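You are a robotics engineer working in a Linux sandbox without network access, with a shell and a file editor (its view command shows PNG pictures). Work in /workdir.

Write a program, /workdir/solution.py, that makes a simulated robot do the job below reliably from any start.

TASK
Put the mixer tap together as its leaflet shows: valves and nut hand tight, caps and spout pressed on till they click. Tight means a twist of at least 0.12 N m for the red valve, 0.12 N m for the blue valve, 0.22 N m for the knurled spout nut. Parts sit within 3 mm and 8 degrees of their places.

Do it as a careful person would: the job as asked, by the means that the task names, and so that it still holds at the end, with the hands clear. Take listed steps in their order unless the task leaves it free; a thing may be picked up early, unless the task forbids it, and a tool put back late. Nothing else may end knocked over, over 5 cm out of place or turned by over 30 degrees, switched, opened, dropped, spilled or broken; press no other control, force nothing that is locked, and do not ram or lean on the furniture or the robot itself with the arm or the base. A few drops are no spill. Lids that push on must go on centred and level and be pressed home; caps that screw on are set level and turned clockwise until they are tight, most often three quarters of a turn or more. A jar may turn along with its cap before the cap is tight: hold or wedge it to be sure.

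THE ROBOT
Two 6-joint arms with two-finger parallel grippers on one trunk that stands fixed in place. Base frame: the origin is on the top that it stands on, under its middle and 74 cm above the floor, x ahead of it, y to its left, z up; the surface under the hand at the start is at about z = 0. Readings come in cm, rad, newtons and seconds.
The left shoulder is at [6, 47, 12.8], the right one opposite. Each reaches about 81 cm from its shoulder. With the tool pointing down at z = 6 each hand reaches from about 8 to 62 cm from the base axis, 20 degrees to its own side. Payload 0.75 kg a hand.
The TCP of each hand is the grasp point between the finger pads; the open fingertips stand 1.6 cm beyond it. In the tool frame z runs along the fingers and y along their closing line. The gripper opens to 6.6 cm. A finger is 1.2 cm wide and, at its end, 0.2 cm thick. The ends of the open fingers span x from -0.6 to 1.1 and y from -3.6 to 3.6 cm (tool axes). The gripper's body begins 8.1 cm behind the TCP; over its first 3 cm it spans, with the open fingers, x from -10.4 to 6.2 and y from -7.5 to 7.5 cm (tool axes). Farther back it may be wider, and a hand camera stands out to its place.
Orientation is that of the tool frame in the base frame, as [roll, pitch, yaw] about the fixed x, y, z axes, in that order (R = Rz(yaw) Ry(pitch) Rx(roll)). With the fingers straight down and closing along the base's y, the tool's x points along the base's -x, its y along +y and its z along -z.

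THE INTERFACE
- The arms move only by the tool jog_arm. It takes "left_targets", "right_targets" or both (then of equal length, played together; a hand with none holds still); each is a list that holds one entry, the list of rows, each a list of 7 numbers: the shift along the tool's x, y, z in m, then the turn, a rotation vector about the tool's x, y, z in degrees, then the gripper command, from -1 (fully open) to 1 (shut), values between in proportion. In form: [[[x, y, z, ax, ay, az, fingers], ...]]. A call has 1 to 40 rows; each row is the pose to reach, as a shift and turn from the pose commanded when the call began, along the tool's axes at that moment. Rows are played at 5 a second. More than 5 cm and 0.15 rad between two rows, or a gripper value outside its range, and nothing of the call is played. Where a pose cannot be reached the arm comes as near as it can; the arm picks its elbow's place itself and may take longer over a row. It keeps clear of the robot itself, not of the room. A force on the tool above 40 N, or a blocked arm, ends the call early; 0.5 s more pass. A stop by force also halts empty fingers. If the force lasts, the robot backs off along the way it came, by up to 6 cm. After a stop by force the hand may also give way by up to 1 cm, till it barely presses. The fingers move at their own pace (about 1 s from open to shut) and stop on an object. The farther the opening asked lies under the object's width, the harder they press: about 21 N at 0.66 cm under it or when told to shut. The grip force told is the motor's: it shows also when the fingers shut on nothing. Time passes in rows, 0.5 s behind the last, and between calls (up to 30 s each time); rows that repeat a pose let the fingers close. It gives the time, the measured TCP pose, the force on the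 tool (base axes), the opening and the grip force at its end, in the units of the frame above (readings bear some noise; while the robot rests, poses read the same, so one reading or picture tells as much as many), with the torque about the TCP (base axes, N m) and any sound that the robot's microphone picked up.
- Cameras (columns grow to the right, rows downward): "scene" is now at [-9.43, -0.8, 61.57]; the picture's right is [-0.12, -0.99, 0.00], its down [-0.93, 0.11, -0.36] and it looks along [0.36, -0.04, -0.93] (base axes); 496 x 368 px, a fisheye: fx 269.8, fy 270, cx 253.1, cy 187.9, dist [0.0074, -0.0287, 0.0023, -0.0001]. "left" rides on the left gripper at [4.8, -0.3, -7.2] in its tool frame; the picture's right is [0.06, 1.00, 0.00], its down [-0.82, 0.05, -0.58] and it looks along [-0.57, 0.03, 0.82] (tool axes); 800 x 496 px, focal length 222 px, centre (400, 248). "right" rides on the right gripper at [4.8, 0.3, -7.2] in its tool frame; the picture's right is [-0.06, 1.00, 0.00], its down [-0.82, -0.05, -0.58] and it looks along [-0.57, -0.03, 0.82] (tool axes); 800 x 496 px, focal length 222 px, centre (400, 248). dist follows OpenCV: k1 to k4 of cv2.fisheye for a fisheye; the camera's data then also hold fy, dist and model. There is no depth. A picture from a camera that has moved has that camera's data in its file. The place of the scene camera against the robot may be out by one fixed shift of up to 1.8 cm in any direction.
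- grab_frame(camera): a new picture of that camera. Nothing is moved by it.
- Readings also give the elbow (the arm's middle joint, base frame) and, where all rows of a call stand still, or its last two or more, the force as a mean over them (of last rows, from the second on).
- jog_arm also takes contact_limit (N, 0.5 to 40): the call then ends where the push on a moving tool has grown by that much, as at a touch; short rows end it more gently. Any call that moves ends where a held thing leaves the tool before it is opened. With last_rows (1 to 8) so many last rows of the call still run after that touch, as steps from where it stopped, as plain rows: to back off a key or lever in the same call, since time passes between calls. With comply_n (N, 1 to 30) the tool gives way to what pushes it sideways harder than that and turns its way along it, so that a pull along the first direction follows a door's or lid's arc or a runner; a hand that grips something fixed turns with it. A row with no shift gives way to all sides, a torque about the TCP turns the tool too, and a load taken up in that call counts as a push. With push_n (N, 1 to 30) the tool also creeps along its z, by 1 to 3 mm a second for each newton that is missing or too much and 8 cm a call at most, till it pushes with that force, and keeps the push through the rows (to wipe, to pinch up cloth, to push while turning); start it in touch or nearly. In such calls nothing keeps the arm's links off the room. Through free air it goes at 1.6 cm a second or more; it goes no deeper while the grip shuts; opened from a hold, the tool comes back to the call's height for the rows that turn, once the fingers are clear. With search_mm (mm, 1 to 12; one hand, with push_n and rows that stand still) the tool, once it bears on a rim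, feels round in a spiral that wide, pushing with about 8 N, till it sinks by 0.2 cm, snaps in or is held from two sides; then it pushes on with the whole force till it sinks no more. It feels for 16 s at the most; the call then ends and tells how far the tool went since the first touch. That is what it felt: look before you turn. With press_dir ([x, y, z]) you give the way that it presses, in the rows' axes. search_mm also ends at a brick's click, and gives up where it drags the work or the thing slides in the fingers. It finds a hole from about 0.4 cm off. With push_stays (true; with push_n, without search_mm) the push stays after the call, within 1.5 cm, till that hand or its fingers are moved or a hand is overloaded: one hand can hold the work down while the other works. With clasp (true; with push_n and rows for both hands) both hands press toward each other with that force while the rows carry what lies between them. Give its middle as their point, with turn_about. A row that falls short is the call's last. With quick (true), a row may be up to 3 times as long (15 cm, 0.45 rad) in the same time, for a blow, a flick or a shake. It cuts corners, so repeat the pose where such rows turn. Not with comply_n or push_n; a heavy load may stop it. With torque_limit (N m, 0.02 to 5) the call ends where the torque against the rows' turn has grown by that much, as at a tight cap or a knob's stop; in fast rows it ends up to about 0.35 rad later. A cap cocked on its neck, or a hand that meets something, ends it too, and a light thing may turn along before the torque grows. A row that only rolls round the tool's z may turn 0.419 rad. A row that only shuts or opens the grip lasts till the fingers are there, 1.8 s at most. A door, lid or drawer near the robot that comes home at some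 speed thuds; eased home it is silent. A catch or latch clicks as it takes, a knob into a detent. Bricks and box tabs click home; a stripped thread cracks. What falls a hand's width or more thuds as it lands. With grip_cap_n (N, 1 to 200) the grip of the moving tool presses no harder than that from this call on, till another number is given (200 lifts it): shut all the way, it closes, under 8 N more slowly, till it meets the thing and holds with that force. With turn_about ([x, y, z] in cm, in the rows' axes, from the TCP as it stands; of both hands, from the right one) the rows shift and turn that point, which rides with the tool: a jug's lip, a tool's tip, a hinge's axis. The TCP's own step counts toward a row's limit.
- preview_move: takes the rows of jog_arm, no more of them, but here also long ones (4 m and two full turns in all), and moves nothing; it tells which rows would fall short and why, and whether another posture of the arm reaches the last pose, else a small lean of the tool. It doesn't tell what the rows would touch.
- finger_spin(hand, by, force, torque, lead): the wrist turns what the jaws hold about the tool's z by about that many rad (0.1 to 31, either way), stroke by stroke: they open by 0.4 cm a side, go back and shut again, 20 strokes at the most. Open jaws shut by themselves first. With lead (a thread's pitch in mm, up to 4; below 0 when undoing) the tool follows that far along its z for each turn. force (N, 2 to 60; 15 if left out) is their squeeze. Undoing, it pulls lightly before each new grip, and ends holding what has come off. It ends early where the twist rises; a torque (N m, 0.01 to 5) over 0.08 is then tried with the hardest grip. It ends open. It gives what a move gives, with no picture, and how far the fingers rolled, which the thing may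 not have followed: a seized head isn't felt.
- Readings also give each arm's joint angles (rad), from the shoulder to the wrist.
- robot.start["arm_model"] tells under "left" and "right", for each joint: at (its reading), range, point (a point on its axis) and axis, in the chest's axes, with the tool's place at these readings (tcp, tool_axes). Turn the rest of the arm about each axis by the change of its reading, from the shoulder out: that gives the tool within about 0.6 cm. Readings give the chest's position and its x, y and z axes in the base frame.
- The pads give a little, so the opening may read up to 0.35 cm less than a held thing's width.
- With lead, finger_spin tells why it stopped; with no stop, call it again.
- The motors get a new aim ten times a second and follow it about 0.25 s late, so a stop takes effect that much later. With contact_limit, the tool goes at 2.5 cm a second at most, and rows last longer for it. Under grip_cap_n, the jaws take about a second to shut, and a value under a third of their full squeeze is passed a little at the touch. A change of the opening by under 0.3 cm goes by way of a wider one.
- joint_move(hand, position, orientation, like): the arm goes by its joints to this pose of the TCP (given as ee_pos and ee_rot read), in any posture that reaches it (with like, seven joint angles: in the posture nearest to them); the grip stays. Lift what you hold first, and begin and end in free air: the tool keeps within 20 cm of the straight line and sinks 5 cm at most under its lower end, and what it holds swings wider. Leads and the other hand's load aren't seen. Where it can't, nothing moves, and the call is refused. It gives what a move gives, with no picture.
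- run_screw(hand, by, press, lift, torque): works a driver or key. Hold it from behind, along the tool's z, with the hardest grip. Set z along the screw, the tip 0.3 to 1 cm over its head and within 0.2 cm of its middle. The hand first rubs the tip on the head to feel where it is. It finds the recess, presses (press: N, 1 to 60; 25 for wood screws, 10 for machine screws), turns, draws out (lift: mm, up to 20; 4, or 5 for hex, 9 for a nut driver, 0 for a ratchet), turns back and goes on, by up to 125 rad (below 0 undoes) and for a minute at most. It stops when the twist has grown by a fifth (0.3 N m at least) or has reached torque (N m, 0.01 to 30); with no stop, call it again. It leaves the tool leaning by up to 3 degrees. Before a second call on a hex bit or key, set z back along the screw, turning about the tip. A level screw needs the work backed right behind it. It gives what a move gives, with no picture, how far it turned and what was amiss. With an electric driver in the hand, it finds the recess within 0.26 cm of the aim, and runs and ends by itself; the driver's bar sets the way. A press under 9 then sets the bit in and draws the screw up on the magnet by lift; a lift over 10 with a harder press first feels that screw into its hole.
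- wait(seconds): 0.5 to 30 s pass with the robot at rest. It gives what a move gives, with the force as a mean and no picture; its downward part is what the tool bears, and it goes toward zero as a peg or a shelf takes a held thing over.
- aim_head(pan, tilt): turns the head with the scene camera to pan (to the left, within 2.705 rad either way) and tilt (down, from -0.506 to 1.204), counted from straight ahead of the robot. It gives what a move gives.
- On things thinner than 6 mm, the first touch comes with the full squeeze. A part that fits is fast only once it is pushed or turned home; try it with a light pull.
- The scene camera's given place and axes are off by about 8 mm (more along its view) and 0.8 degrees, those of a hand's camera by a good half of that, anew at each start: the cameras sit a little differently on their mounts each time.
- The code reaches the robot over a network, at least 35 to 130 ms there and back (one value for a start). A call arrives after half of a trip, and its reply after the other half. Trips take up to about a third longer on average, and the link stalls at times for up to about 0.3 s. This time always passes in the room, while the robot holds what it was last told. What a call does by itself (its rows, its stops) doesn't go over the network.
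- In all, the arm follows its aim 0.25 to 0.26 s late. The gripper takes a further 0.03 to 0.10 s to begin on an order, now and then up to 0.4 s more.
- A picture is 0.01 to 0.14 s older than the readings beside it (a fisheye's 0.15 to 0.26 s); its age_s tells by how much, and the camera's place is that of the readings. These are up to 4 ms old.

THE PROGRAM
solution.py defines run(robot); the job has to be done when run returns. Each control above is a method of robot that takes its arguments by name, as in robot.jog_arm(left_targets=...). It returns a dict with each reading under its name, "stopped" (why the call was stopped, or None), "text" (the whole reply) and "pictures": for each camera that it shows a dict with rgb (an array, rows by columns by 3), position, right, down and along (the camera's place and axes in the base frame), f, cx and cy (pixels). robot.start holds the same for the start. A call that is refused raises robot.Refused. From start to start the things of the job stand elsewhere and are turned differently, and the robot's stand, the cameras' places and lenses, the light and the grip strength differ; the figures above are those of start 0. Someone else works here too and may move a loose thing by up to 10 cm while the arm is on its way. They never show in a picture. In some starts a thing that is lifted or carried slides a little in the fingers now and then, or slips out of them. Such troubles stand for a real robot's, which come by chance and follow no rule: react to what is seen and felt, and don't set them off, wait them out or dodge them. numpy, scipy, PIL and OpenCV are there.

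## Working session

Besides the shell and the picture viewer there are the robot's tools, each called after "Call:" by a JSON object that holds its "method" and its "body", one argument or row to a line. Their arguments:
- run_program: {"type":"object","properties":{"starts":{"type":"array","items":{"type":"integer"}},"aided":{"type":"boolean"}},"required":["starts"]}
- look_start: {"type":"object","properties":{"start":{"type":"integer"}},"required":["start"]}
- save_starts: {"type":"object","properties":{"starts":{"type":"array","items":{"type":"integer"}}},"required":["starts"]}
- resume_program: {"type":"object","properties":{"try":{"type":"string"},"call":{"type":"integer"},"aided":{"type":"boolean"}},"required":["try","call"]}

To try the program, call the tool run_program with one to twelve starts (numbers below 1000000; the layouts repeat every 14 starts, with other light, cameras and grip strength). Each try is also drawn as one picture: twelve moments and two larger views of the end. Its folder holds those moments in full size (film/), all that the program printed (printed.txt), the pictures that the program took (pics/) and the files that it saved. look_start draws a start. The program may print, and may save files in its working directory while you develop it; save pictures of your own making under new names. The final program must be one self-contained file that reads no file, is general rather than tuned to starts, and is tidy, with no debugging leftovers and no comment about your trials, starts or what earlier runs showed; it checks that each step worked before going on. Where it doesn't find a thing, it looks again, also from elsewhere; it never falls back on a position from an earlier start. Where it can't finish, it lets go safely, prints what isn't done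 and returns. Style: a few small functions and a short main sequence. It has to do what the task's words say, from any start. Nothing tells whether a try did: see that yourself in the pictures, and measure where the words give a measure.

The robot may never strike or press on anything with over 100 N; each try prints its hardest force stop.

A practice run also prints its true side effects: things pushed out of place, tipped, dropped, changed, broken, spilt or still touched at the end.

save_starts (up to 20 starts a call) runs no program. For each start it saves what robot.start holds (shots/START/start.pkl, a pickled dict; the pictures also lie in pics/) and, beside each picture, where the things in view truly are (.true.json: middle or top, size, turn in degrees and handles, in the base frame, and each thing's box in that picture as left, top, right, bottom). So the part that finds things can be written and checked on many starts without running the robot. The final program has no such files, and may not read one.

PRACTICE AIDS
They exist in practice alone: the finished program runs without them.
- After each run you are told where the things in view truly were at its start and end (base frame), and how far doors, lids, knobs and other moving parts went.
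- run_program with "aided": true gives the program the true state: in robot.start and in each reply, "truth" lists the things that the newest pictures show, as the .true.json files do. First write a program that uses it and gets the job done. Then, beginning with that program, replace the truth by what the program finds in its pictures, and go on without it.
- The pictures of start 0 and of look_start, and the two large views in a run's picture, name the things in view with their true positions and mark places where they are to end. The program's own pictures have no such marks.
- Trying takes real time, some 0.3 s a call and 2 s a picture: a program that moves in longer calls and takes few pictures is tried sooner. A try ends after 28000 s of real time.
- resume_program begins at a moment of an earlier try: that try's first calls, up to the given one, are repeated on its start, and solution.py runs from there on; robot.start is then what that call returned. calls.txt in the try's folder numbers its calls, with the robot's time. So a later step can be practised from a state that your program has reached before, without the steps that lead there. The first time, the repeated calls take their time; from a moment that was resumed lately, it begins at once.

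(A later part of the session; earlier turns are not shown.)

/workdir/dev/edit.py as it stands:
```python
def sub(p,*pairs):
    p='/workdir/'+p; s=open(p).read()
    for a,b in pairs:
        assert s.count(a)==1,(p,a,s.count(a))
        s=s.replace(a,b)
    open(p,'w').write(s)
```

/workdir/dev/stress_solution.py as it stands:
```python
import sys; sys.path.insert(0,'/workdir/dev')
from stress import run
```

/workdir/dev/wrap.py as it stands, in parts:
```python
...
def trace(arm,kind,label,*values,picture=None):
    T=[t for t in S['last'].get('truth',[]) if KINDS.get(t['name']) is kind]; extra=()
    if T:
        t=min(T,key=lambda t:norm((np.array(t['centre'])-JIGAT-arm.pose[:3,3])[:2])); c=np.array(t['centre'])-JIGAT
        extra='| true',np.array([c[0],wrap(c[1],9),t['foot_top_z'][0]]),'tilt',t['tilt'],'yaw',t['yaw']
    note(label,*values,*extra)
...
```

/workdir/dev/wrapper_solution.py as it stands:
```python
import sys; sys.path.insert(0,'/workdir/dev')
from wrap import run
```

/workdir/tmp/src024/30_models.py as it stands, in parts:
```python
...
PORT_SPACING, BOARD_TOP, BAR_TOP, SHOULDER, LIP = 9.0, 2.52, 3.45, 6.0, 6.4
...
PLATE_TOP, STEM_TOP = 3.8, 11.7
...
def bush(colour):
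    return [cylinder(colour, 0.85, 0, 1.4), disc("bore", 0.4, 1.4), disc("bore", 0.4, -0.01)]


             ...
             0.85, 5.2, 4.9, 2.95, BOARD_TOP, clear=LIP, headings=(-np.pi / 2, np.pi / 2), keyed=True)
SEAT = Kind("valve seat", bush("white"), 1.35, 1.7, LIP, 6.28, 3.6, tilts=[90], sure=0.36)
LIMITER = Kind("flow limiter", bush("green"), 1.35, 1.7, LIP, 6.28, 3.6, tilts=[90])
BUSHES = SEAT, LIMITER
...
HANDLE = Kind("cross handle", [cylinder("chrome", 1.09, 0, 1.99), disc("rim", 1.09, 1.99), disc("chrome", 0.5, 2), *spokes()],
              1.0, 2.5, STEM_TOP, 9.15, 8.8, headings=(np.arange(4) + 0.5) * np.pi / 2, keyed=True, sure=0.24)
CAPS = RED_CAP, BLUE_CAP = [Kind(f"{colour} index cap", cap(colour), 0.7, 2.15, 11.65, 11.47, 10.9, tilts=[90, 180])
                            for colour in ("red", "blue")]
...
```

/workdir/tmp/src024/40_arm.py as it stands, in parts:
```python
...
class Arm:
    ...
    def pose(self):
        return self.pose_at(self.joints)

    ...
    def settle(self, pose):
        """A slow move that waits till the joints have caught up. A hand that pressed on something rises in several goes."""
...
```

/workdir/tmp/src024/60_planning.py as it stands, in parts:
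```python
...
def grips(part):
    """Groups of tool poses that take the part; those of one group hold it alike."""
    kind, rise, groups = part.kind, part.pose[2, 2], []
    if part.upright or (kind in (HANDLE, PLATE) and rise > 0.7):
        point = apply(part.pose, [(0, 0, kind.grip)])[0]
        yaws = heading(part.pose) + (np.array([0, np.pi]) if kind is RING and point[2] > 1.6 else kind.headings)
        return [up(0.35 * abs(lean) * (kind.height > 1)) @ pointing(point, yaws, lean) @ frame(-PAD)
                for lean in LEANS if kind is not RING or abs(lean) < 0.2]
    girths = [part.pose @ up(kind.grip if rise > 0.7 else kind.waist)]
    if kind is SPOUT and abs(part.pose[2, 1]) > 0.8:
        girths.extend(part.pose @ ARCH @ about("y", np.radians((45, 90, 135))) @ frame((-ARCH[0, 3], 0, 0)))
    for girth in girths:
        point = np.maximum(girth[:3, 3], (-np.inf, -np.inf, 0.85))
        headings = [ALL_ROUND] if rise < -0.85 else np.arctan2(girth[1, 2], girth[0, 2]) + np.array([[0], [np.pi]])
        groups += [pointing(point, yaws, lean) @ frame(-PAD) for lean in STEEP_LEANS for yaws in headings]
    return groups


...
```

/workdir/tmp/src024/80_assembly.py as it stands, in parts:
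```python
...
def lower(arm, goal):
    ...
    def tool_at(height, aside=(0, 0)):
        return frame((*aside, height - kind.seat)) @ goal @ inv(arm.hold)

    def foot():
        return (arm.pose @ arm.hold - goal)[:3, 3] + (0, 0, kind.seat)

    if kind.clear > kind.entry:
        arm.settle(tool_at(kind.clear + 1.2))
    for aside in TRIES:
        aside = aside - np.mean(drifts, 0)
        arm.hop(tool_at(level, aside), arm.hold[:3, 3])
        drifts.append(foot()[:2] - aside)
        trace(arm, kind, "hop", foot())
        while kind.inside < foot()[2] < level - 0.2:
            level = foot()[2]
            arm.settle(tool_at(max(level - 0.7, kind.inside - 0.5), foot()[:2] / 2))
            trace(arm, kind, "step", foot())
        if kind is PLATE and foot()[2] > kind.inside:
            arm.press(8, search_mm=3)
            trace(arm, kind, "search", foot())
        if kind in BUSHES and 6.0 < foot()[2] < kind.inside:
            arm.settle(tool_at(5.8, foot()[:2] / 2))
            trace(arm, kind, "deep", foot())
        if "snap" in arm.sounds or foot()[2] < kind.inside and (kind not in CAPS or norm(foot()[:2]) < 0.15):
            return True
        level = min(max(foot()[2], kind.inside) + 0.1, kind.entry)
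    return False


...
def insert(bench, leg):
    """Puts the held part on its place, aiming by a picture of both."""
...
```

```bash
cd /workdir/dev && cat > /tmp/e1.py <<'EOF'
import sys; sys.path.insert(0,'/workdir/dev')
from edit import sub
sub('src/30_models.py',
 ('bush("white"), 1.35, 1.7, LIP, 6.28, 3.6','bush("white"), 1.35, 1.7, LIP, 6.04, 3.6'),
 ('bush("green"), 1.35, 1.7, LIP, 6.28, 3.6','bush("green"), 1.35, 1.7, LIP, 6.04, 3.6'))
sub('src/80_assembly.py',
 ('''        trace(arm, kind, "hop", foot())
''','''        trace(arm, kind, "hop", foot())
        if kind in BUSHES and kind.inside < foot()[2] < LIP - 0.12:
            arm.settle(tool_at(kind.inside - 0.25, foot()[:2] / 2))
            trace(arm, kind, "deep", foot())
'''),
 ('''        if kind in BUSHES and 6.0 < foot()[2] < kind.inside:
            arm.settle(tool_at(5.8, foot()[:2] / 2))
            trace(arm, kind, "deep", foot())
        if "snap" in arm.sounds or foot()[2] < kind.inside and (kind not in CAPS or norm(foot()[:2]) < 0.15):
            return True
''','''        entered = foot()[2] < kind.inside and (kind not in CAPS or norm(foot()[:2]) < 0.15)
        slides_down_its_stem = kind is HANDLE and foot()[2] < STEM_TOP - 1.3
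        if entered or slides_down_its_stem or "snap" in arm.sounds:
            return True
'''))
sub('src/60_planning.py',
 ('''    for girth in girths:
        point = np.maximum(girth[:3, 3], (-np.inf, -np.inf, 0.85))
''','''    cocked_in_port = kind in BUSHES and part.pose[2, 3] > PLATE_TOP + 1
    for girth in girths:
        point = np.maximum(girth[:3, 3], (-np.inf, -np.inf, LIP + 0.7 if cocked_in_port else 0.85))
'''))
EOF
cat edit.py; python3 /tmp/e1.py; cd /workdir && ./build.sh && diff -r tmp/src024 src; grep -n "inside" src/*.py | cut -c1-170
```

```text
def sub(p,*pairs):
    p='/workdir/'+p; s=open(p).read()
    for a,b in pairs:
        assert s.count(a)==1,(p,a,s.count(a))
        s=s.replace(a,b)
    open(p,'w').write(s)
1720 dev/core.py
diff -r tmp/src024/30_models.py src/30_models.py
116,117c116,117
< SEAT = Kind("valve seat", bush("white"), 1.35, 1.7, LIP, 6.28, 3.6, tilts=[90], sure=0.36)
< LIMITER = Kind("flow limiter", bush("green"), 1.35, 1.7, LIP, 6.28, 3.6, tilts=[90])
---
> SEAT = Kind("valve seat", bush("white"), 1.35, 1.7, LIP, 6.04, 3.6, tilts=[90], sure=0.36)
> LIMITER = Kind("flow limiter", bush("green"), 1.35, 1.7, LIP, 6.04, 3.6, tilts=[90])
diff -r tmp/src024/60_planning.py src/60_planning.py
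59a60
>     cocked_in_port = kind in BUSHES and part.pose[2, 3] > PLATE_TOP + 1
61c62
<         point = np.maximum(girth[:3, 3], (-np.inf, -np.inf, 0.85))
---
>         point = np.maximum(girth[:3, 3], (-np.inf, -np.inf, LIP + 0.7 if cocked_in_port else 0.85))
diff -r tmp/src024/80_assembly.py src/80_assembly.py
37a38,40
>         if kind in BUSHES and kind.inside < foot()[2] < LIP - 0.12:
>             arm.settle(tool_at(kind.inside - 0.25, foot()[:2] / 2))
>             trace(arm, kind, "deep", foot())
45,48c48,50
<         if kind in BUSHES and 6.0 < foot()[2] < kind.inside:
<             arm.settle(tool_at(5.8, foot()[:2] / 2))
<             trace(arm, kind, "deep", foot())
<         if "snap" in arm.sounds or foot()[2] < kind.inside and (kind not in CAPS or norm(foot()[:2]) < 0.15):
---
>         entered = foot()[2] < kind.inside and (kind not in CAPS or norm(foot()[:2]) < 0.15)
>         slides_down_its_stem = kind is HANDLE and foot()[2] < STEM_TOP - 1.3
>         if entered or slides_down_its_stem or "snap" in arm.sounds:
src/30_models.py:71:    over its place with its foot above `clear`, meets it at `entry`, is in it below `inside` and ends at `seat`.
src/30_models.py:76:    def __init__(self, name, solids, grip=0, width=0, entry=0, inside=0, seat=0, clear=0,
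src/30_models.py:79:        self.entry, self.inside, self.seat, self.clear = entry, inside, seat, max(clear, entry)
src/60_planning.py:74:        low, high = max(kind.inside - kind.seat - 0.4, 0), kind.clear - kind.seat + 1.8
src/70_handling.py:63:    """Whether the hand holds the spout with one finger inside its arch."""
src/80_assembly.py:38:        if kind in BUSHES and kind.inside < foot()[2] < LIP - 0.12:
src/80_assembly.py:39:            arm.settle(tool_at(kind.inside - 0.25, foot()[:2] / 2))
src/80_assembly.py:41:        while kind.inside < foot()[2] < level - 0.2:
src/80_assembly.py:43:            arm.settle(tool_at(max(level - 0.7, kind.inside - 0.5), foot()[:2] / 2))
src/80_assembly.py:45:        if kind is PLATE and foot()[2] > kind.inside:
src/80_assembly.py:48:        entered = foot()[2] < kind.inside and (kind not in CAPS or norm(foot()[:2]) < 0.15)
src/80_assembly.py:52:        level = min(max(foot()[2], kind.inside) + 0.1, kind.entry)
```

```bash
cd /workdir && cp dev/wrapper_solution.py solution.py && rm -rf tmp/src025 && cp -r src tmp/src025
```

```text
(no output)
```

Call:
{"method": "run_program", "body": {
  "starts": [113,116,124,125,126,127,128,129,130,131,132,133],
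  "aided": true
}}

```text
start 113: the program ran to its end; ended at 1424 s after 877 calls; force stops 0; side effects: none; picture: runs/025_start113/film.png
truly, at the start (base frame, cm): cover plate middle [16.2, -14.2, 0.7], turned 162.0 degrees; valve seat middle [53.2, 6.8, 0.7], turned 165.0 degrees; seal ring middle [47.2, 27.2, 1.7], turned -90.0 degrees; valve seat middle [62.4, 30.4, 0.7], turned 131.0 degrees; seal ring middle [47.2, 21.0, 1.7], turned -90.0 degrees; flow limiter middle [47.3, 3.0, 0.7], turned 166.0 degrees; seal ring middle [47.2, 14.8, 1.7], turned -90.0 degrees; valve shroud middle [25.4, 21.1, 2.5], turned 59.0 degrees; cross handle middle [26.2, 9.3, 1.0], turned 77.0 degrees; valve shroud middle [38.5, 19.0, 2.5], turned -120.0 degrees; cross handle middle [16.7, 24.6, 1.0], turned -49.0 degrees; red valve middle [11.7, -12.1, 4.6], turned -139.0 degrees; red index cap middle [29.0, -35.8, 0.6], turned -32.0 degrees; blue valve middle [49.2, -1.7, 3.3], turned -108.0 degrees; blue index cap middle [47.5, -13.4, 0.6], turned -92.0 degrees; knurled spout nut middle [40.1, -40.9, 1.6], turned -4.0 degrees
truly, at the end (base frame, cm): cover plate middle [38.2, -4.1, 3.1], turned -90.0 degrees; valve shroud middle [38.2, -13.1, 6.3], turned -14.0 degrees; cross handle middle [38.2, 5.0, 9.8], turned 1.0 degrees; valve shroud middle [38.1, 5.1, 6.3], turned -60.0 degrees; cross handle middle [38.2, -13.0, 9.8], turned -90.0 degrees; red index cap middle [38.2, 5.0, 11.5], turned -156.0 degrees; blue index cap middle [38.2, -13.0, 11.5], turned -93.0 degrees; knurled spout nut middle [38.2, -4.0, 5.7], turned 34.0 degrees; swan neck spout middle [33.5, -4.0, 13.7], turned -89.0 degrees; short peg middle [25.2, 49.4,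 4.4], turned -90.0 degrees; short peg middle [30.2, 49.4, 4.4], turned -90.0 degrees; peg tip middle [25.2, 36.5, 1.0], turned -90.0 degrees; peg tip middle [25.2, 42.5, 1.0], turned -90.0 degrees; short peg middle [35.2, 49.4, 4.4], turned -90.0 degrees; short peg middle [25.2, 54.2, 4.4], turned -90.0 degrees; long peg middle [40.2, 49.4, 6.7], turned -90.0 degrees
Trying again: the left hand lost what it held.
The tap is put together.

start 116: the program ran to its end; ended at 1315 s after 805 calls; force stops 0; side effects: none; picture: runs/025_start116/film.png
truly, at the start (base frame, cm): cover plate middle [24.7, 1.0, 0.7], turned -78.0 degrees; valve seat middle [33.3, -20.4, 0.7], turned -112.0 degrees; valve seat middle [47.1, -16.9, 0.7], turned -34.0 degrees; seal ring middle [46.9, 21.5, 1.7], turned -86.0 degrees; flow limiter middle [41.7, 23.7, 0.7], turned -55.0 degrees; seal ring middle [46.8, 15.8, 1.7], turned -99.0 degrees; valve shroud middle [15.3, -2.8, 2.5], turned 67.0 degrees; cross handle middle [33.5, 27.2, 1.0], turned 77.0 degrees; valve shroud middle [33.2, 18.7, 2.5], turned 91.0 degrees; cross handle middle [21.0, 19.7, 1.0], turned -98.0 degrees; red valve middle [44.6, -41.2, 3.3], turned 161.0 degrees; red index cap middle [54.3, -34.8, 0.6], turned -46.0 degrees; blue valve middle [33.9, -36.4, 3.3], turned 9.0 degrees; blue index cap middle [14.9, -35.9, 0.6], turned 38.0 degrees; knurled spout nut middle [12.1, -11.8, 1.6], turned -54.0 degrees; swan neck spout middle [47.9, -26.5, 9.1], turned 90.0 degrees
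truly, at the end (base frame, cm): cover plate middle [38.2, -4.1, 3.1], turned -90.0 degrees; valve shroud middle [38.3, -13.0, 6.3], turned 36.0 degrees; cross handle middle [38.3, 5.0, 9.8], turned 1.0 degrees; valve shroud middle [38.1, 5.0, 6.3], turned 90.0 degrees; cross handle middle [38.2, -13.0, 9.8], turned 1.0 degrees; red index cap middle [38.2, 5.0, 11.5], turned -133.0 degrees; blue index cap middle [38.2, -13.0, 11.5], turned 114.0 degrees; knurled spout nut middle [38.2, -4.0, 5.7], turned -93.0 degrees; swan neck spout middle [33.5, -4.0, 13.7], turned -90.0 degrees; short peg middle [25.2, 49.4, 4.4], turned -90.0 degrees; short peg middle [30.2, 49.4, 4.4], turned -90.0 degrees; peg tip middle [25.2, 36.5, 1.0], turned -90.0 degrees; peg tip middle [25.2, 42.5, 1.0], turned -90.0 degrees; short peg middle [25.2, 54.2, 4.4], turned -90.0 degrees; short peg middle [35.2, 49.4, 4.4], turned -90.0 degrees; short peg middle [30.2, 54.2, 4.4], turned -90.0 degrees
Trying again: the red valve got tight too early.
Trying again: the cross handle is not where it was.
Trying again: the right hand lost what it held.
The tap is put together.

start 124: the program ran to its end; ended at 1321 s after 824 calls; force stops 0; side effects: none; picture: runs/025_start124/film.png
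truly, at the start (base frame, cm): cover plate middle [25.5, -5.2, 0.7], turned -94.0 degrees; valve seat middle [50.3, -6.1, 0.7], turned 87.0 degrees; seal ring middle [46.8, 27.8, 1.7], turned -79.0 degrees; valve seat middle [46.3, 1.6, 0.7], turned 98.0 degrees; seal ring middle [47.1, 20.3, 1.7], turned -95.0 degrees; flow limiter middle [49.2, -19.0, 0.7], turned -173.0 degrees; seal ring middle [46.8, 14.5, 1.7], turned -94.0 degrees; valve shroud middle [26.3, 16.5, 2.5], turned -163.0 degrees; cross handle middle [20.8, 25.3, 1.0], turned 98.0 degrees; valve shroud middle [13.2, 8.3, 2.5], turned 11.0 degrees; cross handle middle [36.0, 22.1, 1.0], turned -25.0 degrees; red valve middle [18.2, 1.8, 3.3], turned 73.0 degrees; red index cap middle [33.2, -39.1, 0.6], turned 117.0 degrees; blue valve middle [41.2, -36.4, 3.3], turned -131.0 degrees; blue index cap middle [25.2, -45.3, 0.6], turned -46.0 degrees; knurled spout nut middle [11.9, -12.1, 1.6], turned -85.0 degrees
truly, at the end (base frame, cm): cover plate middle [38.1, -4.0, 3.1], turned -90.0 degrees; valve shroud middle [38.2, 5.0, 6.3], turned 136.0 degrees; cross handle middle [38.2, 5.0, 9.8], turned -2.0 degrees; valve shroud middle [38.3, -13.0, 6.3], turned -62.0 degrees; cross handle middle [38.2, -13.0, 9.8], turned -89.0 degrees; red index cap middle [38.2, 5.0, 11.5], turned -28.0 degrees; blue index cap middle [38.2, -13.0, 11.5], turned 14.0 degrees; knurled spout nut middle [38.2, -4.0, 5.7], turned -124.0 degrees; swan neck spout middle [33.5, -3.9, 13.7], turned -91.0 degrees; short peg middle [25.2, 49.4, 4.4], turned -90.0 degrees; short peg middle [30.2, 49.4, 4.4], turned -90.0 degrees; peg tip middle [25.2, 36.5, 1.0], turned -90.0 degrees; peg tip middle [25.2, 42.5, 1.0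], turned -90.0 degrees; short peg middle [35.2, 49.4, 4.4], turned -90.0 degrees; short peg middle [25.2, 54.2, 4.4], turned -90.0 degrees; long peg middle [40.2, 49.4, 6.7], turned -90.0 degrees
Trying again: the seal ring did not go in.
The tap is put together.

start 125: the program ran to its end; ended at 1260 s after 767 calls; force stops 0; side effects: none; picture: runs/025_start125/film.png
truly, at the start (base frame, cm): cover plate middle [14.5, -6.0, 0.7], turned 66.0 degrees; valve seat middle [50.5, 6.3, 0.7], turned -34.0 degrees; seal ring middle [46.9, 26.6, 1.7], turned -89.0 degrees; valve seat middle [30.4, -14.5, 0.7], turned 68.0 degrees; seal ring middle [47.2, 19.7, 1.7], turned -92.0 degrees; flow limiter middle [39.8, 17.2, 0.7], turned 89.0 degrees; seal ring middle [47.3, 14.2, 1.7], turned -93.0 degrees; valve shroud middle [31.6, 21.2, 2.5], turned 13.0 degrees; cross handle middle [20.7, 22.9, 1.0], turned -144.0 degrees; valve shroud middle [27.9, 2.1, 2.5], turned 23.0 degrees; cross handle middle [16.9, 12.3, 1.0], turned 106.0 degrees; red valve middle [21.3, -29.2, 3.3], turned 166.0 degrees; red index cap middle [18.5, -20.9, 0.6], turned -98.0 degrees; blue valve middle [36.1, -36.6, 3.3], turned 28.0 degrees; blue index cap middle [16.3, -36.1, 0.6], turned 172.0 degrees; knurled spout nut middle [9.1, -30.8, 1.6], turned 64.0 degrees
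truly, at the end (base frame, cm): cover plate middle [38.1, -4.1, 3.1], turned 90.0 degrees; valve shroud middle [38.3, 4.9, 6.3], turned 82.0 degrees; cross handle middle [38.2, 5.0, 9.8], turned 179.0 degrees; valve shroud middle [38.2, -13.1, 6.3], turned 172.0 degrees; cross handle middle [38.2, -13.0, 9.8], turned 0.0 degrees; red index cap middle [38.2, 5.0, 11.5], turned 95.0 degrees; blue index cap middle [38.2, -13.0, 11.5], turned 156.0 degrees; knurled spout nut middle [38.2, -4.0, 5.7], turned 41.0 degrees; swan neck spout middle [33.5, -4.0, 13.7], turned -90.0 degrees; short peg middle [25.2, 49.4, 4.4], turned -90.0 degrees; short peg middle [30.2, 49.4, 4.4], turned -90.0 degrees; peg tip middle [25.2, 36.5, 1.0], turned -90.0 degrees; peg tip middle [25.2, 42.5, 1.0], turned -90.0 degrees; short peg middle [35.2, 49.4, 4.4], turned -90.0 degrees; short peg middle [25.2, 54.2, 4.4], turned -90.0 degrees; long peg middle [40.2, 49.4, 6.7], turned -90.0 degrees
Trying again: the right hand lost what it held.
Trying again: the right hand lost what it held.
The tap is put together.

start 126: the program ran to its end; ended at 1652 s after 1140 calls; force stops 0; side effects: none; picture: runs/025_start126/film.png
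truly, at the start (base frame, cm): cover plate middle [5.1, -15.7, 0.7], turned -164.0 degrees; valve seat middle [20.8, -32.0, 0.7], turned -116.0 degrees; seal ring middle [42.8, 27.4, 1.7], turned -94.0 degrees; valve seat middle [19.4, -5.2, 0.7], turned -65.0 degrees; seal ring middle [42.6, 22.2, 1.7], turned -95.0 degrees; flow limiter middle [23.1, 6.5, 0.7], turned 135.0 degrees; seal ring middle [42.2, 14.8, 1.7], turned -90.0 degrees; valve shroud middle [5.0, 23.1, 2.5], turned -180.0 degrees; cross handle middle [27.6, 26.6, 1.0], turned 172.0 degrees; valve shroud middle [27.3, 18.2, 2.5], turned -65.0 degrees; cross handle middle [44.6, -1.9, 1.0], turned 100.0 degrees; red valve middle [11.2, -3.1, 3.3], turned -10.0 degrees; red index cap middle [0.3, -29.4, 0.6], turned -83.0 degrees; blue valve middle [49.5, -16.4, 3.3], turned 79.0 degrees; blue index cap middle [13.0, -26.8, 0.6], turned -113.0 degrees; knurled spout nut middle [40.2, -34.2, 1.6], turned -13.0 degrees
truly, at the end (base frame, cm): cover plate middle [33.1, -4.1, 3.1], turned -90.0 degrees; flow limiter middle [33.2, -4.0, 4.3], turned 142.0 degrees; valve shroud middle [33.3, 5.0, 6.3], turned -105.0 degrees; cross handle middle [33.2, 5.0, 9.8], turned 89.0 degrees; valve shroud middle [33.3, -13.0, 6.3], turned 68.0 degrees; cross handle middle [33.2, -13.0, 9.8], turned -179.0 degrees; red valve middle [33.2, 5.0, 8.4], turned 76.0 degrees; red index cap middle [33.2, 5.0, 11.5], turned 62.0 degrees; blue valve middle [33.2, -13.0, 8.4], turned 45.0 degrees; blue index cap middle [33.2, -13.0, 11.5], turned -174.0 degrees; knurled spout nut middle [33.2, -4.0, 5.7], turned 53.0 degrees; swan neck spout middle [28.5, -4.0, 13.7], turned -90.0 degrees; short peg middle [25.2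, 49.4, 4.4], turned -90.0 degrees; long peg middle [35.2, 49.4, 6.7], turned -90.0 degrees; short peg middle [20.2, 49.4, 4.4], turned -90.0 degrees; cutlery pot middle [34.2, 39.4, 4.3], turned -90.0 degrees
Trying again: the seal ring did not go in.
Trying again: the seal ring did not go in.
The tap is put together.

start 127: the program ran to its end; ended at 1224 s after 775 calls; force stops 0; side effects: none; picture: runs/025_start127/film.png
truly, at the start (base frame, cm): cover plate middle [16.2, -14.2, 0.7], turned 162.0 degrees; valve seat middle [53.2, 6.8, 0.7], turned 165.0 degrees; seal ring middle [47.2, 27.2, 1.7], turned -90.0 degrees; valve seat middle [62.4, 30.3, 0.7], turned 131.0 degrees; seal ring middle [47.2, 21.0, 1.7], turned -90.0 degrees; flow limiter middle [47.3, 3.0, 0.7], turned 166.0 degrees; seal ring middle [47.2, 14.8, 1.7], turned -90.0 degrees; valve shroud middle [25.4, 21.1, 2.5], turned 59.0 degrees; cross handle middle [26.2, 9.3, 1.0], turned 77.0 degrees; valve shroud middle [38.5, 18.9, 2.5], turned -120.0 degrees; cross handle middle [16.7, 24.6, 1.0], turned -49.0 degrees; red valve middle [11.7, -12.1, 4.6], turned -139.0 degrees; red index cap middle [29.0, -35.8, 0.6], turned -32.0 degrees; blue valve middle [49.2, -1.7, 3.3], turned -108.0 degrees; blue index cap middle [47.5, -13.4, 0.6], turned -92.0 degrees; knurled spout nut middle [40.1, -40.9, 1.6], turned -4.0 degrees
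truly, at the end (base frame, cm): cover plate middle [38.1, -4.1, 3.1], turned -90.0 degrees; valve shroud middle [38.2, 5.0, 6.3], turned 135.0 degrees; cross handle middle [38.2, 5.0, 9.8], turned -1.0 degrees; valve shroud middle [38.2, -13.1, 6.3], turned -165.0 degrees; cross handle middle [38.2, -13.0, 9.8], turned -90.0 degrees; red index cap middle [38.2, 5.0, 11.5], turned -157.0 degrees; blue index cap middle [38.2, -13.0, 11.5], turned -93.0 degrees; knurled spout nut middle [38.2, -4.0, 5.7], turned 31.0 degrees; swan neck spout middle [33.5, -4.0, 13.7], turned -90.0 degrees; short peg middle [25.2, 49.4, 4.4], turned -90.0 degrees; short peg middle [30.2, 49.4, 4.4], turned -90.0 degrees; peg tip middle [25.2, 36.5, 1.0], turned -90.0 degrees; peg tip middle [25.2, 42.5, 1.0], turned -90.0 degrees; short peg middle [35.2, 49.4, 4.4], turned -90.0 degrees; short peg middle [25.2, 54.2, 4.4], turned -90.0 degrees; long peg middle [40.2, 49.4, 6.7], turned -90.0 degrees
The tap is put together.

start 128: the program ran to its end; ended at 1718 s after 982 calls; force stops 1, the hardest at 46 N; side effects: none; picture: runs/025_start128/film.png
truly, at the start (base frame, cm): cover plate middle [7.4, -13.3, 0.7], turned 6.0 degrees; valve seat middle [44.8, -23.9, 0.7], turned 150.0 degrees; seal ring middle [42.2, 22.2, 1.7], turned -90.0 degrees; valve seat middle [42.6, -12.9, 0.7], turned 20.0 degrees; seal ring middle [42.2, 14.9, 1.7], turned -89.0 degrees; flow limiter middle [17.1, 3.4, 0.7], turned -96.0 degrees; seal ring middle [42.2, 9.8, 1.7], turned -90.0 degrees; valve shroud middle [24.3, -5.8, 2.5], turned 177.0 degrees; cross handle middle [31.6, 15.9, 1.0], turned 94.0 degrees; valve shroud middle [13.0, 12.2, 2.5], turned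 -175.0 degrees; cross handle middle [21.2, 15.9, 1.0], turned 39.0 degrees; red valve middle [21.4, -44.6, 3.3], turned -148.0 degrees; red index cap middle [15.4, -22.1, 0.6], turned -174.0 degrees; blue valve middle [43.6, -19.0, 3.3], turned 41.0 degrees; blue index cap middle [18.3, -46.0, 0.6], turned 57.0 degrees; knurled spout nut middle [4.0, -29.9, 1.6], turned 123.0 degrees
truly, at the end (base frame, cm): cover plate middle [33.3, -9.0, 3.1], turned 90.0 degrees; valve shroud middle [33.3, -18.0, 6.3], turned 111.0 degrees; cross handle middle [33.2, 0.0, 9.8], turned -1.0 degrees; valve shroud middle [33.2, 0.1, 6.3], turned 108.0 degrees; cross handle middle [33.3, -18.0, 9.8], turned -29.0 degrees; red index cap middle [33.2, 0.0, 11.5], turned 171.0 degrees; blue valve middle [33.2, -18.0, 8.4], turned 74.0 degrees; blue index cap middle [18.3, -46.0, 0.6], turned 57.0 degrees; knurled spout nut middle [33.2, -9.0, 5.7], turned 54.0 degrees; swan neck spout middle [42.9, -31.5, 9.1], turned 90.0 degrees; long peg middle [35.2, 44.4, 6.7], turned -90.0 degrees; short peg middle [25.2, 44.4, 4.4], turned -90.0 degrees; short peg middle [30.2, 44.4, 4.4], turned -90.0 degrees; short peg middle [20.2, 44.4, 4.4], turned -90.0 degrees; long peg middle [35.2, 49.2, 6.7], turned -90.0 degrees; short peg middle [25.2, 49.2, 4.4], turned -90.0 degrees
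Trying again: no hand can get at the blue index cap.
Trying again: the fingers missed the blue index cap.
Trying again: the blue index cap is not where it was.
Trying again: the fingers missed the blue index cap.
Trying again: the blue index cap is not where it was.
Trying again: the blue index cap is not where it was.
Trying again: the blue index cap is not where it was.
Trying again: the fingers missed the blue index cap.
Trying again: the right arm was stopped on its way: stopped in row 18 (right hand): the force on the tool passed its limit at 46 N (the readings are from after the stop); the commanded pose is now the measured one.
Trying again: the blue index cap is not where it was.
Trying again: the fingers missed the blue index cap.
Trying again: the fingers missed the blue index cap.
Stopped: the blue index cap could not be fitted. Not done: blue index cap, spout.

start 129: the program ran to its end; ended at 1321 s after 845 calls; force stops 0; side effects: none; picture: runs/025_start129/film.png
truly, at the start (base frame, cm): cover plate middle [20.0, -12.6, 0.7], turned 65.0 degrees; valve seat middle [51.3, -0.5, 0.7], turned 178.0 degrees; seal ring middle [46.9, 27.7, 1.7], turned -92.0 degrees; valve seat middle [53.4, 15.3, 0.7], turned 105.0 degrees; seal ring middle [47.0, 22.4, 1.7], turned -90.0 degrees; flow limiter middle [12.9, 8.8, 0.7], turned 61.0 degrees; seal ring middle [47.4, 16.8, 1.7], turned -98.0 degrees; valve shroud middle [28.5, 12.5, 2.5], turned 105.0 degrees; cross handle middle [18.6, 28.1, 1.0], turned 147.0 degrees; valve shroud middle [21.5, 5.0, 2.5], turned -146.0 degrees; cross handle middle [30.1, 23.7, 1.0], turned -76.0 degrees; red valve middle [23.6, -20.9, 3.3], turned -36.0 degrees; red index cap middle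 [28.7, -44.7, 0.6], turned -164.0 degrees; blue valve middle [17.5, -28.9, 3.3], turned -111.0 degrees; blue index cap middle [49.4, -11.5, 0.6], turned 159.0 degrees; knurled spout nut middle [36.9, -35.6, 1.6], turned 137.0 degrees
truly, at the end (base frame, cm): cover plate middle [38.2, -4.0, 3.1], turned 90.0 degrees; valve shroud middle [38.3, 5.1, 6.3], turned -180.0 degrees; cross handle middle [38.2, 5.1, 9.8], turned 89.0 degrees; valve shroud middle [38.3, -13.0, 6.3], turned -132.0 degrees; cross handle middle [38.3, -13.0, 9.8], turned 0.0 degrees; red index cap middle [38.2, 5.0, 11.5], turned 91.0 degrees; blue index cap middle [38.2, -13.0, 11.5], turned -156.0 degrees; knurled spout nut middle [38.2, -4.0, 5.7], turned -171.0 degrees; swan neck spout middle [33.5, -4.1, 13.7], turned -89.0 degrees; short peg middle [25.2, 49.4, 4.4], turned -90.0 degrees; short peg middle [30.2, 49.4, 4.4], turned -90.0 degrees; peg tip middle [25.2, 36.5, 1.0], turned -90.0 degrees; peg tip middle [25.2, 42.5, 1.0], turned -90.0 degrees; short peg middle [35.2, 49.4, 4.4], turned -90.0 degrees; long peg middle [40.2, 49.4, 6.7], turned -90.0 degrees; short peg middle [25.2, 54.2, 4.4], turned -90.0 degrees
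Trying again: the seal ring did not go in.
Trying again: the spout nut is not where it was.
The tap is put together.

start 130: the program ran to its end; ended at 5246 s after 2965 calls; force stops 3, the hardest at 47 N; side effects: none; picture: runs/025_start130/film.png
truly, at the start (base frame, cm): cover plate middle [24.7, 1.0, 0.7], turned -78.0 degrees; valve seat middle [33.3, -20.4, 0.7], turned -112.0 degrees; seal ring middle [47.4, 27.2, 1.7], turned -80.0 degrees; valve seat middle [47.1, -16.9, 0.7], turned -34.0 degrees; seal ring middle [46.9, 21.5, 1.7], turned -86.0 degrees; flow limiter middle [41.7, 23.7, 0.7], turned -55.0 degrees; seal ring middle [46.8, 15.8, 1.7], turned -99.0 degrees; valve shroud middle [15.3, -2.8, 2.5], turned 67.0 degrees; cross handle middle [33.5, 27.2, 1.0], turned 77.0 degrees; valve shroud middle [33.2, 18.7, 2.5], turned 91.0 degrees; cross handle middle [21.0, 19.7, 1.0], turned -98.0 degrees; red valve middle [44.6, -41.2, 3.3], turned 161.0 degrees; red index cap middle [54.3, -34.8, 0.6], turned -46.0 degrees; blue valve middle [33.9, -36.4, 3.3], turned 9.0 degrees; blue index cap middle [14.9, -35.9, 0.6], turned 38.0 degrees; knurled spout nut middle [12.1, -11.8, 1.6], turned -54.0 degrees
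truly, at the end (base frame, cm): cover plate middle [38.2, -3.9, 3.1], turned -90.0 degrees; seal ring middle [36.2, 7.9, 3.6], turned 140.0 degrees; seal ring middle [38.2, 5.0, 6.3], turned -106.0 degrees; seal ring middle [38.1, -4.0, 6.3], turned -180.0 degrees; valve shroud middle [15.3, -2.8, 2.5], turned 67.0 degrees; cross handle middle [33.5, 27.2, 1.0], turned 77.0 degrees; valve shroud middle [33.2, 18.7, 2.5], turned 91.0 degrees; cross handle middle [21.0, 19.7, 1.0], turned -98.0 degrees; red valve middle [44.6, -41.2, 3.3], turned 161.0 degrees; red index cap middle [54.3, -34.8, 0.6], turned -46.0 degrees; blue valve middle [33.9, -36.4, 3.3], turned 9.0 degrees; blue index cap middle [14.9, -35.9, 0.6], turned 38.0 degrees; knurled spout nut middle [12.1, -11.8, 1.6], turned -54.0 degrees; swan neck spout middle [48.0, -26.4, 9.1], turned 91.0 degrees; yellow baby bottle middle [33.2, -73.0, 5.9], turned -10.0 degrees; pink baby bottle middle [43.2, -73.0, 5.9], turned -90.0 degrees
Trying again: the seal ring does not sit on its place.
Trying again: the seal ring did not go in.
Trying again: the seal ring did not go in.
Trying again: the seal ring did not go in.
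Trying again: the seal ring did not go in.
Trying again: the seal ring did not go in.
Trying again: the seal ring did not go in.
Trying again: the seal ring did not go in.
Trying again: the seal ring did not go in.
Trying again: the left hand cannot rise: stopped in row 4 (left hand): the force on the tool passed its limit at 40 N (the readings are from after the stop); the commanded pose is now the measured one.
Trying again: the seal ring does not sit on its place.
Trying again: the seal ring is not where it was.
Trying again: the seal ring is not where it was.
Trying again: the seal ring is not where it was.
Trying again: the right arm was stopped on its way: stopped in row 19 (right hand): the force on the tool passed its limit at 47 N (the readings are from after the stop); the commanded pose is now the measured one.
Trying again: the seal ring is not where it was.
Trying again: the seal ring is not where it was.
Trying again: the seal ring is not where it was.
Trying again: the seal ring is not where it was.
Trying again: the right arm was stopped on its way: stopped in row 19 (right hand): the force on the tool passed its limit at 47 N (the readings are from after the stop); the commanded pose is now the measured one.
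Trying again: the seal ring is not where it was.
Trying again: the seal ring is not where it was.
Stopped: the seal ring is not to be found. Not done: seal ring, red valve, blue valve, spout nut, valve shroud, valve shroud, cross handle, cross handle, red index cap, blue index cap, spout.

start 131: the program ran to its end; ended at 1222 s after 748 calls; force stops 0; side effects: none; picture: runs/025_start131/film.png
truly, at the start (base frame, cm): cover plate middle [19.2, 0.8, 0.7], turned -50.0 degrees; valve seat middle [52.7, 16.5, 0.7], turned -39.0 degrees; seal ring middle [47.2, 27.2, 1.7], turned -90.0 degrees; valve seat middle [49.1, 2.8, 0.7], turned -46.0 degrees; seal ring middle [47.2, 20.3, 1.7], turned -91.0 degrees; flow limiter middle [61.2, 26.3, 0.7], turned -139.0 degrees; seal ring middle [47.1, 15.3, 1.7], turned -87.0 degrees; valve shroud middle [27.4, 20.9, 2.5], turned -84.0 degrees; cross handle middle [36.1, 27.6, 1.0], turned 148.0 degrees; valve shroud middle [35.2, 15.5, 2.5], turned 37.0 degrees; cross handle middle [17.1, 17.9, 1.0], turned 135.0 degrees; red valve middle [19.8, -5.8, 3.3], turned 170.0 degrees; red index cap middle [26.4, -42.8, 0.6], turned -32.0 degrees; blue valve middle [45.7, 0.3, 3.3], turned 140.0 degrees; blue index cap middle [22.7, -17.0, 0.6], turned 72.0 degrees; knurled spout nut middle [33.9, -35.7, 1.6], turned -71.0 degrees
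truly, at the end (base frame, cm): cover plate middle [38.2, -3.9, 3.1], turned -90.0 degrees; valve shroud middle [38.3, 5.1, 6.3], turned -27.0 degrees; cross handle middle [38.2, -13.0, 9.8], turned -180.0 degrees; valve shroud middle [38.3, -13.0, 6.3], turned -8.0 degrees; cross handle middle [38.2, 5.0, 9.8], turned 92.0 degrees; red index cap middle [38.2, 5.0, 11.5], turned -153.0 degrees; blue index cap middle [38.2, -13.0, 11.5], turned 57.0 degrees; knurled spout nut middle [38.2, -4.0, 5.7], turned -37.0 degrees; swan neck spout middle [33.5, -3.8, 13.7], turned -92.0 degrees; short peg middle [25.2, 49.4, 4.4], turned -90.0 degrees; short peg middle [30.2, 49.4, 4.4], turned -90.0 degrees; peg tip middle [25.2, 36.5, 1.0], turned -90.0 degrees; peg tip middle [25.2, 42.5, 1.0], turned -90.0 degrees; short peg middle [35.2, 49.4, 4.4], turned -90.0 degrees; short peg middle [25.2, 54.2, 4.4], turned -90.0 degrees; long peg middle [40.2, 49.4, 6.7], turned -90.0 degrees
The tap is put together.

start 132: the program ran to its end; ended at 1138 s after 713 calls; force stops 0; side effects: none; picture: runs/025_start132/film.png
truly, at the start (base frame, cm): cover plate middle [9.9, -3.9, 0.7], turned -88.0 degrees; valve seat middle [46.6, -19.9, 0.7], turned 13.0 degrees; seal ring middle [42.2, 27.2, 1.7], turned -90.0 degrees; valve seat middle [49.6, 1.5, 0.7], turned 168.0 degrees; seal ring middle [42.1, 21.4, 1.7], turned -99.0 degrees; flow limiter middle [42.9, 2.8, 0.7], turned -105.0 degrees; seal ring middle [42.2, 14.8, 1.7], turned -90.0 degrees; valve shroud middle [24.5, 23.4, 2.5], turned 26.0 degrees; cross handle middle [13.3, 22.4, 1.0], turned -39.0 degrees; valve shroud middle [18.3, -5.7, 2.5], turned -90.0 degrees; cross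 handle middle [19.9, 7.4, 1.0], turned 103.0 degrees; red valve middle [22.5, -36.4, 3.3], turned -174.0 degrees; red index cap middle [13.0, -32.5, 0.6], turned 179.0 degrees; blue valve middle [41.7, -4.6, 3.3], turned 100.0 degrees; blue index cap middle [30.8, -33.0, 0.6], turned 29.0 degrees; knurled spout nut middle [42.9, -13.3, 1.6], turned 71.0 degrees
truly, at the end (base frame, cm): cover plate middle [33.2, -4.0, 3.1], turned -90.0 degrees; valve shroud middle [33.2, 5.0, 6.3], turned 12.0 degrees; cross handle middle [33.2, 5.0, 9.8], turned -1.0 degrees; valve shroud middle [33.2, -13.1, 6.3], turned -120.0 degrees; cross handle middle [33.2, -13.0, 9.8], turned 0.0 degrees; red valve middle [33.2, 5.0, 8.4], turned -151.0 degrees; red index cap middle [33.2, 5.0, 11.5], turned 178.0 degrees; blue valve middle [33.2, -13.0, 8.4], turned 15.0 degrees; blue index cap middle [33.2, -13.0, 11.5], turned -1.0 degrees; knurled spout nut middle [33.2, -4.0, 5.7], turned 110.0 degrees; swan neck spout middle [28.5, -4.1, 13.7], turned -89.0 degrees; short peg middle [25.2, 49.4, 4.4], turned -90.0 degrees; long peg middle [35.2, 49.4, 6.7], turned -90.0 degrees; short peg middle [20.2, 49.4, 4.4], turned -90.0 degrees; short peg middle [30.2, 49.4, 4.4], turned -90.0 degrees; cutlery pot middle [34.2, 39.5, 4.3], turned -90.0 degrees
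Trying again: the red index cap did not go in.
The tap is put together.

start 133: the program ran to its end; ended at 1146 s after 733 calls; force stops 0; side effects: none; picture: runs/025_start133/film.png
truly, at the start (base frame, cm): cover plate middle [14.9, -14.1, 0.7], turned 120.0 degrees; valve seat middle [42.6, -24.4, 0.7], turned -47.0 degrees; seal ring middle [42.2, 22.2, 1.7], turned -90.0 degrees; seal ring middle [42.2, 16.0, 1.7], turned -90.0 degrees; flow limiter middle [49.1, -4.9, 0.7], turned 25.0 degrees; seal ring middle [41.8, 10.0, 1.7], turned -86.0 degrees; valve shroud middle [9.0, 6.2, 2.5], turned 121.0 degrees; cross handle middle [19.5, 3.1, 1.0], turned -4.0 degrees; valve shroud middle [33.7, 22.9, 2.5], turned -138.0 degrees; cross handle middle [50.0, 28.3, 1.0], turned 118.0 degrees; red valve middle [12.5, -31.3, 3.3], turned 108.0 degrees; red index cap middle [30.0, -37.9, 0.6], turned -18.0 degrees; blue valve middle [18.5, -27.3, 3.3], turned 10.0 degrees; blue index cap middle [7.4, -31.8, 0.6], turned -160.0 degrees; knurled spout nut middle [48.5, -41.8, 1.6], turned 8.0 degrees; swan neck spout middle [42.9, -31.5, 9.1], turned 90.0 degrees
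truly, at the end (base frame, cm): cover plate middle [33.2, -9.0, 3.1], turned 90.0 degrees; valve shroud middle [33.2, -18.1, 6.3], turned 106.0 degrees; cross handle middle [33.2, -18.0, 9.8], turned 1.0 degrees; valve shroud middle [33.2, 0.0, 6.3], turned -47.0 degrees; cross handle middle [33.2, 0.0, 9.8], turned -2.0 degrees; red valve middle [33.2, 0.0, 8.4], turned 30.0 degrees; red index cap middle [33.2, 0.0, 11.5], turned -33.0 degrees; blue index cap middle [33.2, -18.0, 11.5], turned 167.0 degrees; knurled spout nut middle [33.2, -9.0, 5.7], turned 58.0 degrees; swan neck spout middle [28.5, -9.1, 13.7], turned -89.0 degrees; long peg middle [35.2, 44.4, 6.7], turned -90.0 degrees; short peg middle [25.2, 44.4, 4.4], turned -90.0 degrees; short peg middle [30.2, 44.4, 4.4], turned -90.0 degrees; short peg middle [20.2, 44.4, 4.4], turned -90.0 degrees; long peg middle [35.2, 49.2, 6.7], turned -90.0 degrees; short peg middle [25.2, 49.2, 4.4], turned -90.0 degrees
The tap is put together.
```

```bash
cd /workdir && cp runs/024_start112/solution.py solution.py; grep -n -e found runs/025_start128/notes.txt | cut -c1-150 | head -40; echo; awk '/STEP blue index cap/{on=1} on' runs/025_start128/notes.txt | cut -c1-150 | head -70
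```

```text
4:84 141s survey: found cover plate 0.46 [-25.71 -4.28 -0.07] 0.05
5:84 141s survey: found spout 0.38 [5.02 -22.44 0.48] 0.07
6:84 141s survey: found red valve 0.48 [-11.79 -35.63 -0.05] 0.01
7:84 141s survey: found blue valve 0.67 [10.39 -9.97 -0.07] 0.05
8:84 141s survey: found red index cap 0.77 [-17.82 -13.10 0.06] 0.00
9:84 141s survey: found blue index cap 0.65 [-14.83 -37.00 -0.01] 0.00
10:84 141s survey: found flow limiter 0.55 [-16.12 12.42 0.03] 0.00
11:84 141s survey: found spout nut 0.61 [-29.20 -20.96 -0.05] 0.03
12:84 141s survey: found seal ring 0.56 [8.93 23.93 1.53] 0.00
13:84 141s survey: found seal ring 0.53 [8.89 31.18 1.48] 0.01
14:84 141s survey: found seal ring 0.52 [8.96 18.76 1.48] 0.00
15:84 141s survey: found cross handle 0.43 [-12.04 24.87 -0.00] 0.00
16:84 141s survey: found cross handle 0.40 [-1.70 24.94 0.02] 0.00
17:84 141s survey: found valve shroud 0.45 [-8.89 3.24 0.11] 0.01
18:84 141s survey: found valve shroud 0.41 [-20.32 21.16 -0.12] 0.02
19:84 141s survey: found valve seat 0.63 [11.50 -14.81 0.01] 0.00
20:84 141s survey: found valve seat 0.57 [9.38 -3.88 -0.04] 0.00
329:678 1084s cap-9: found blue index cap 0.39 [-3.72 -10.92 3.57] 90.00
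342:707 1135s cap-9: found blue index cap 0.37 [-4.67 -10.33 3.56] 90.00
355:736 1210s cap-9: found blue index cap 0.38 [-3.50 -7.91 3.53] 90.00
361:754 1252s cap-9: found blue index cap 0.34 [-4.62 -8.25 3.52] 90.01
367:772 1292s cap-9: found blue index cap 0.38 [-3.53 -7.89 3.52] 90.00
384:956 1649s cap-9: found blue index cap 0.38 [-3.38 -7.72 3.57] 90.00

663 1059s cap-9: STEP blue index cap -9.00
663 1059s cap-9: LEG 389.53 right [-14.83 -37.00 -0.01] 10.00
663 1059s cap-9: to table 389.25 right [-22.00 3.00 0.00] 0.00
663 1059s cap-9: TROUBLE no hand can get at the blue index cap
678 1084s cap-9: found blue index cap 0.39 [-3.72 -10.92 3.57] 90.00
678 1084s cap-9: LEG 2.16 right [-3.72 -10.92 3.57] 68.00
678 1084s cap-9: to table 2.30 right [-16.03 -9.00 0.08] 4.00
681 1094s cap-9: located 0.40 [-0.25 0.64 -0.01]
683 1096s cap-9: located 0.46 [0.27 0.03 -0.01]
684 1097s cap-9: reversed 0.46 0.37
687 1101s cap-9: down [-0.06 0.04 0.00] [0.10 -0.40 2.40]
688 1102s cap-9: width 0.01
688 1102s cap-9: TROUBLE the fingers missed the blue index cap
690 1105s cap-9: LEG 2.47 right [-3.70 -10.24 3.56] 61.36
690 1105s cap-9: to table 3.04 right [-16.00 -8.94 0.13] 7.36
693 1115s cap-9: located 0.26 [-0.10 -0.02 -0.02]
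693 1115s cap-9: TROUBLE the blue index cap is not where it was
707 1135s cap-9: found blue index cap 0.37 [-4.67 -10.33 3.56] 90.00
707 1135s cap-9: LEG 12.18 right [-4.67 -10.33 3.56] 90.00
707 1135s cap-9: to table 8.65 right [-15.61 -9.22 1.03] 88.00
710 1157s cap-9: located 0.51 [-0.00 0.08 -0.01]
712 1158s cap-9: located 0.39 [0.27 0.01 -0.00]
713 1160s cap-9: reversed 0.39 0.32
716 1163s cap-9: down [-0.05 0.02 -0.02] [0.00 1.50 3.00]
717 1164s cap-9: width 0.01
717 1164s cap-9: TROUBLE the fingers missed the blue index cap
719 1168s cap-9: LEG 8.15 right [-4.41 -10.23 3.55] 90.57
719 1168s cap-9: to table 7.51 right [-16.22 -9.39 1.07] 92.57
722 1190s cap-9: located 0.20 [-0.25 0.08 -0.02]
722 1190s cap-9: TROUBLE the blue index cap is not where it was
736 1210s cap-9: found blue index cap 0.38 [-3.50 -7.91 3.53] 90.00
736 1210s cap-9: LEG 5.98 right [-3.50 -7.91 3.53] 36.00
736 1210s cap-9: to table 5.56 right [-16.00 -8.00 0.01] 0.00
738 1229s cap-9: located 0.29 [-0.29 0.13 -0.02]
740 1231s cap-9: located 0.22 [-0.15 0.15 -0.01]
740 1231s cap-9: TROUBLE the blue index cap is not where it was
754 1252s cap-9: found blue index cap 0.34 [-4.62 -8.25 3.52] 90.01
754 1252s cap-9: LEG 10.99 right [-4.62 -8.25 3.52] 90.01
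754 1252s cap-9: to table 9.08 right [-16.22 -8.39 1.06] 92.01
756 1270s cap-9: located 0.28 [-0.87 0.61 -0.07]
758 1272s cap-9: located 0.20 [0.02 0.06 -0.05]
758 1272s cap-9: TROUBLE the blue index cap is not where it was
772 1292s cap-9: found blue index cap 0.38 [-3.53 -7.89 3.52] 90.00
772 1292s cap-9: LEG 8.90 right [-3.53 -7.89 3.52] 90.00
772 1292s cap-9: to table 9.16 right [-16.00 -8.45 1.03] 90.00
775 1313s cap-9: located 0.57 [0.28 0.16 -0.02]
777 1315s cap-9: located 0.42 [0.01 0.01 -0.02]
778 1316s cap-9: reversed 0.42 0.39
781 1319s cap-9: down [-0.01 -0.01 0.03] [1.60 0.30 2.50]
782 1321s cap-9: width 0.00
782 1321s cap-9: TROUBLE the fingers missed the blue index cap
784 1324s cap-9: LEG 14.54 right [-3.24 -7.72 3.49] 58.15
784 1324s cap-9: to table 15.14 right [-16.09 -8.05 0.31] 14.15
786 1347s cap-9: TROUBLE the right arm was stopped on its way: stopped in row 18 (right hand): the force on the tool passed its limit at 46 N (the rea
788 1350s cap-9: LEG 14.95 right [-3.24 -7.72 3.49] 58.15
788 1350s cap-9: to table 15.44 right [-16.00 -7.98 0.04] 2.15
790 1364s cap-9: located 0.30 [-0.47 -0.01 -0.03]
792 1366s cap-9: located 0.22 [-0.14 0.19 0.01]
792 1366s cap-9: TROUBLE the blue index cap is not where it was
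956 1649s cap-9: found blue index cap 0.38 [-3.38 -7.72 3.57] 90.00
956 1649s cap-9: LEG 14.44 right [-3.38 -7.72 3.57] 90.00
956 1649s cap-9: to table 14.70 right [-16.03 -8.00 0.08] 4.00
959 1675s cap-9: located 0.44 [-0.52 0.01 -0.01]
961 1677s cap-9: located 0.37 [0.19 0.02 -0.01]
962 1678s cap-9: reversed 0.37 0.41
965 1682s cap-9: down [0.13 -0.04 -0.01] [-0.70 1.60 2.40]
966 1683s cap-9: width 0.01
966 1683s cap-9: TROUBLE the fingers missed the blue index cap
968 1686s cap-9: LEG 13.36 right [-3.71 -7.69 3.55] 90.63
968 1686s cap-9: to table 14.15 right [-15.61 -7.78 1.04] 90.63
```

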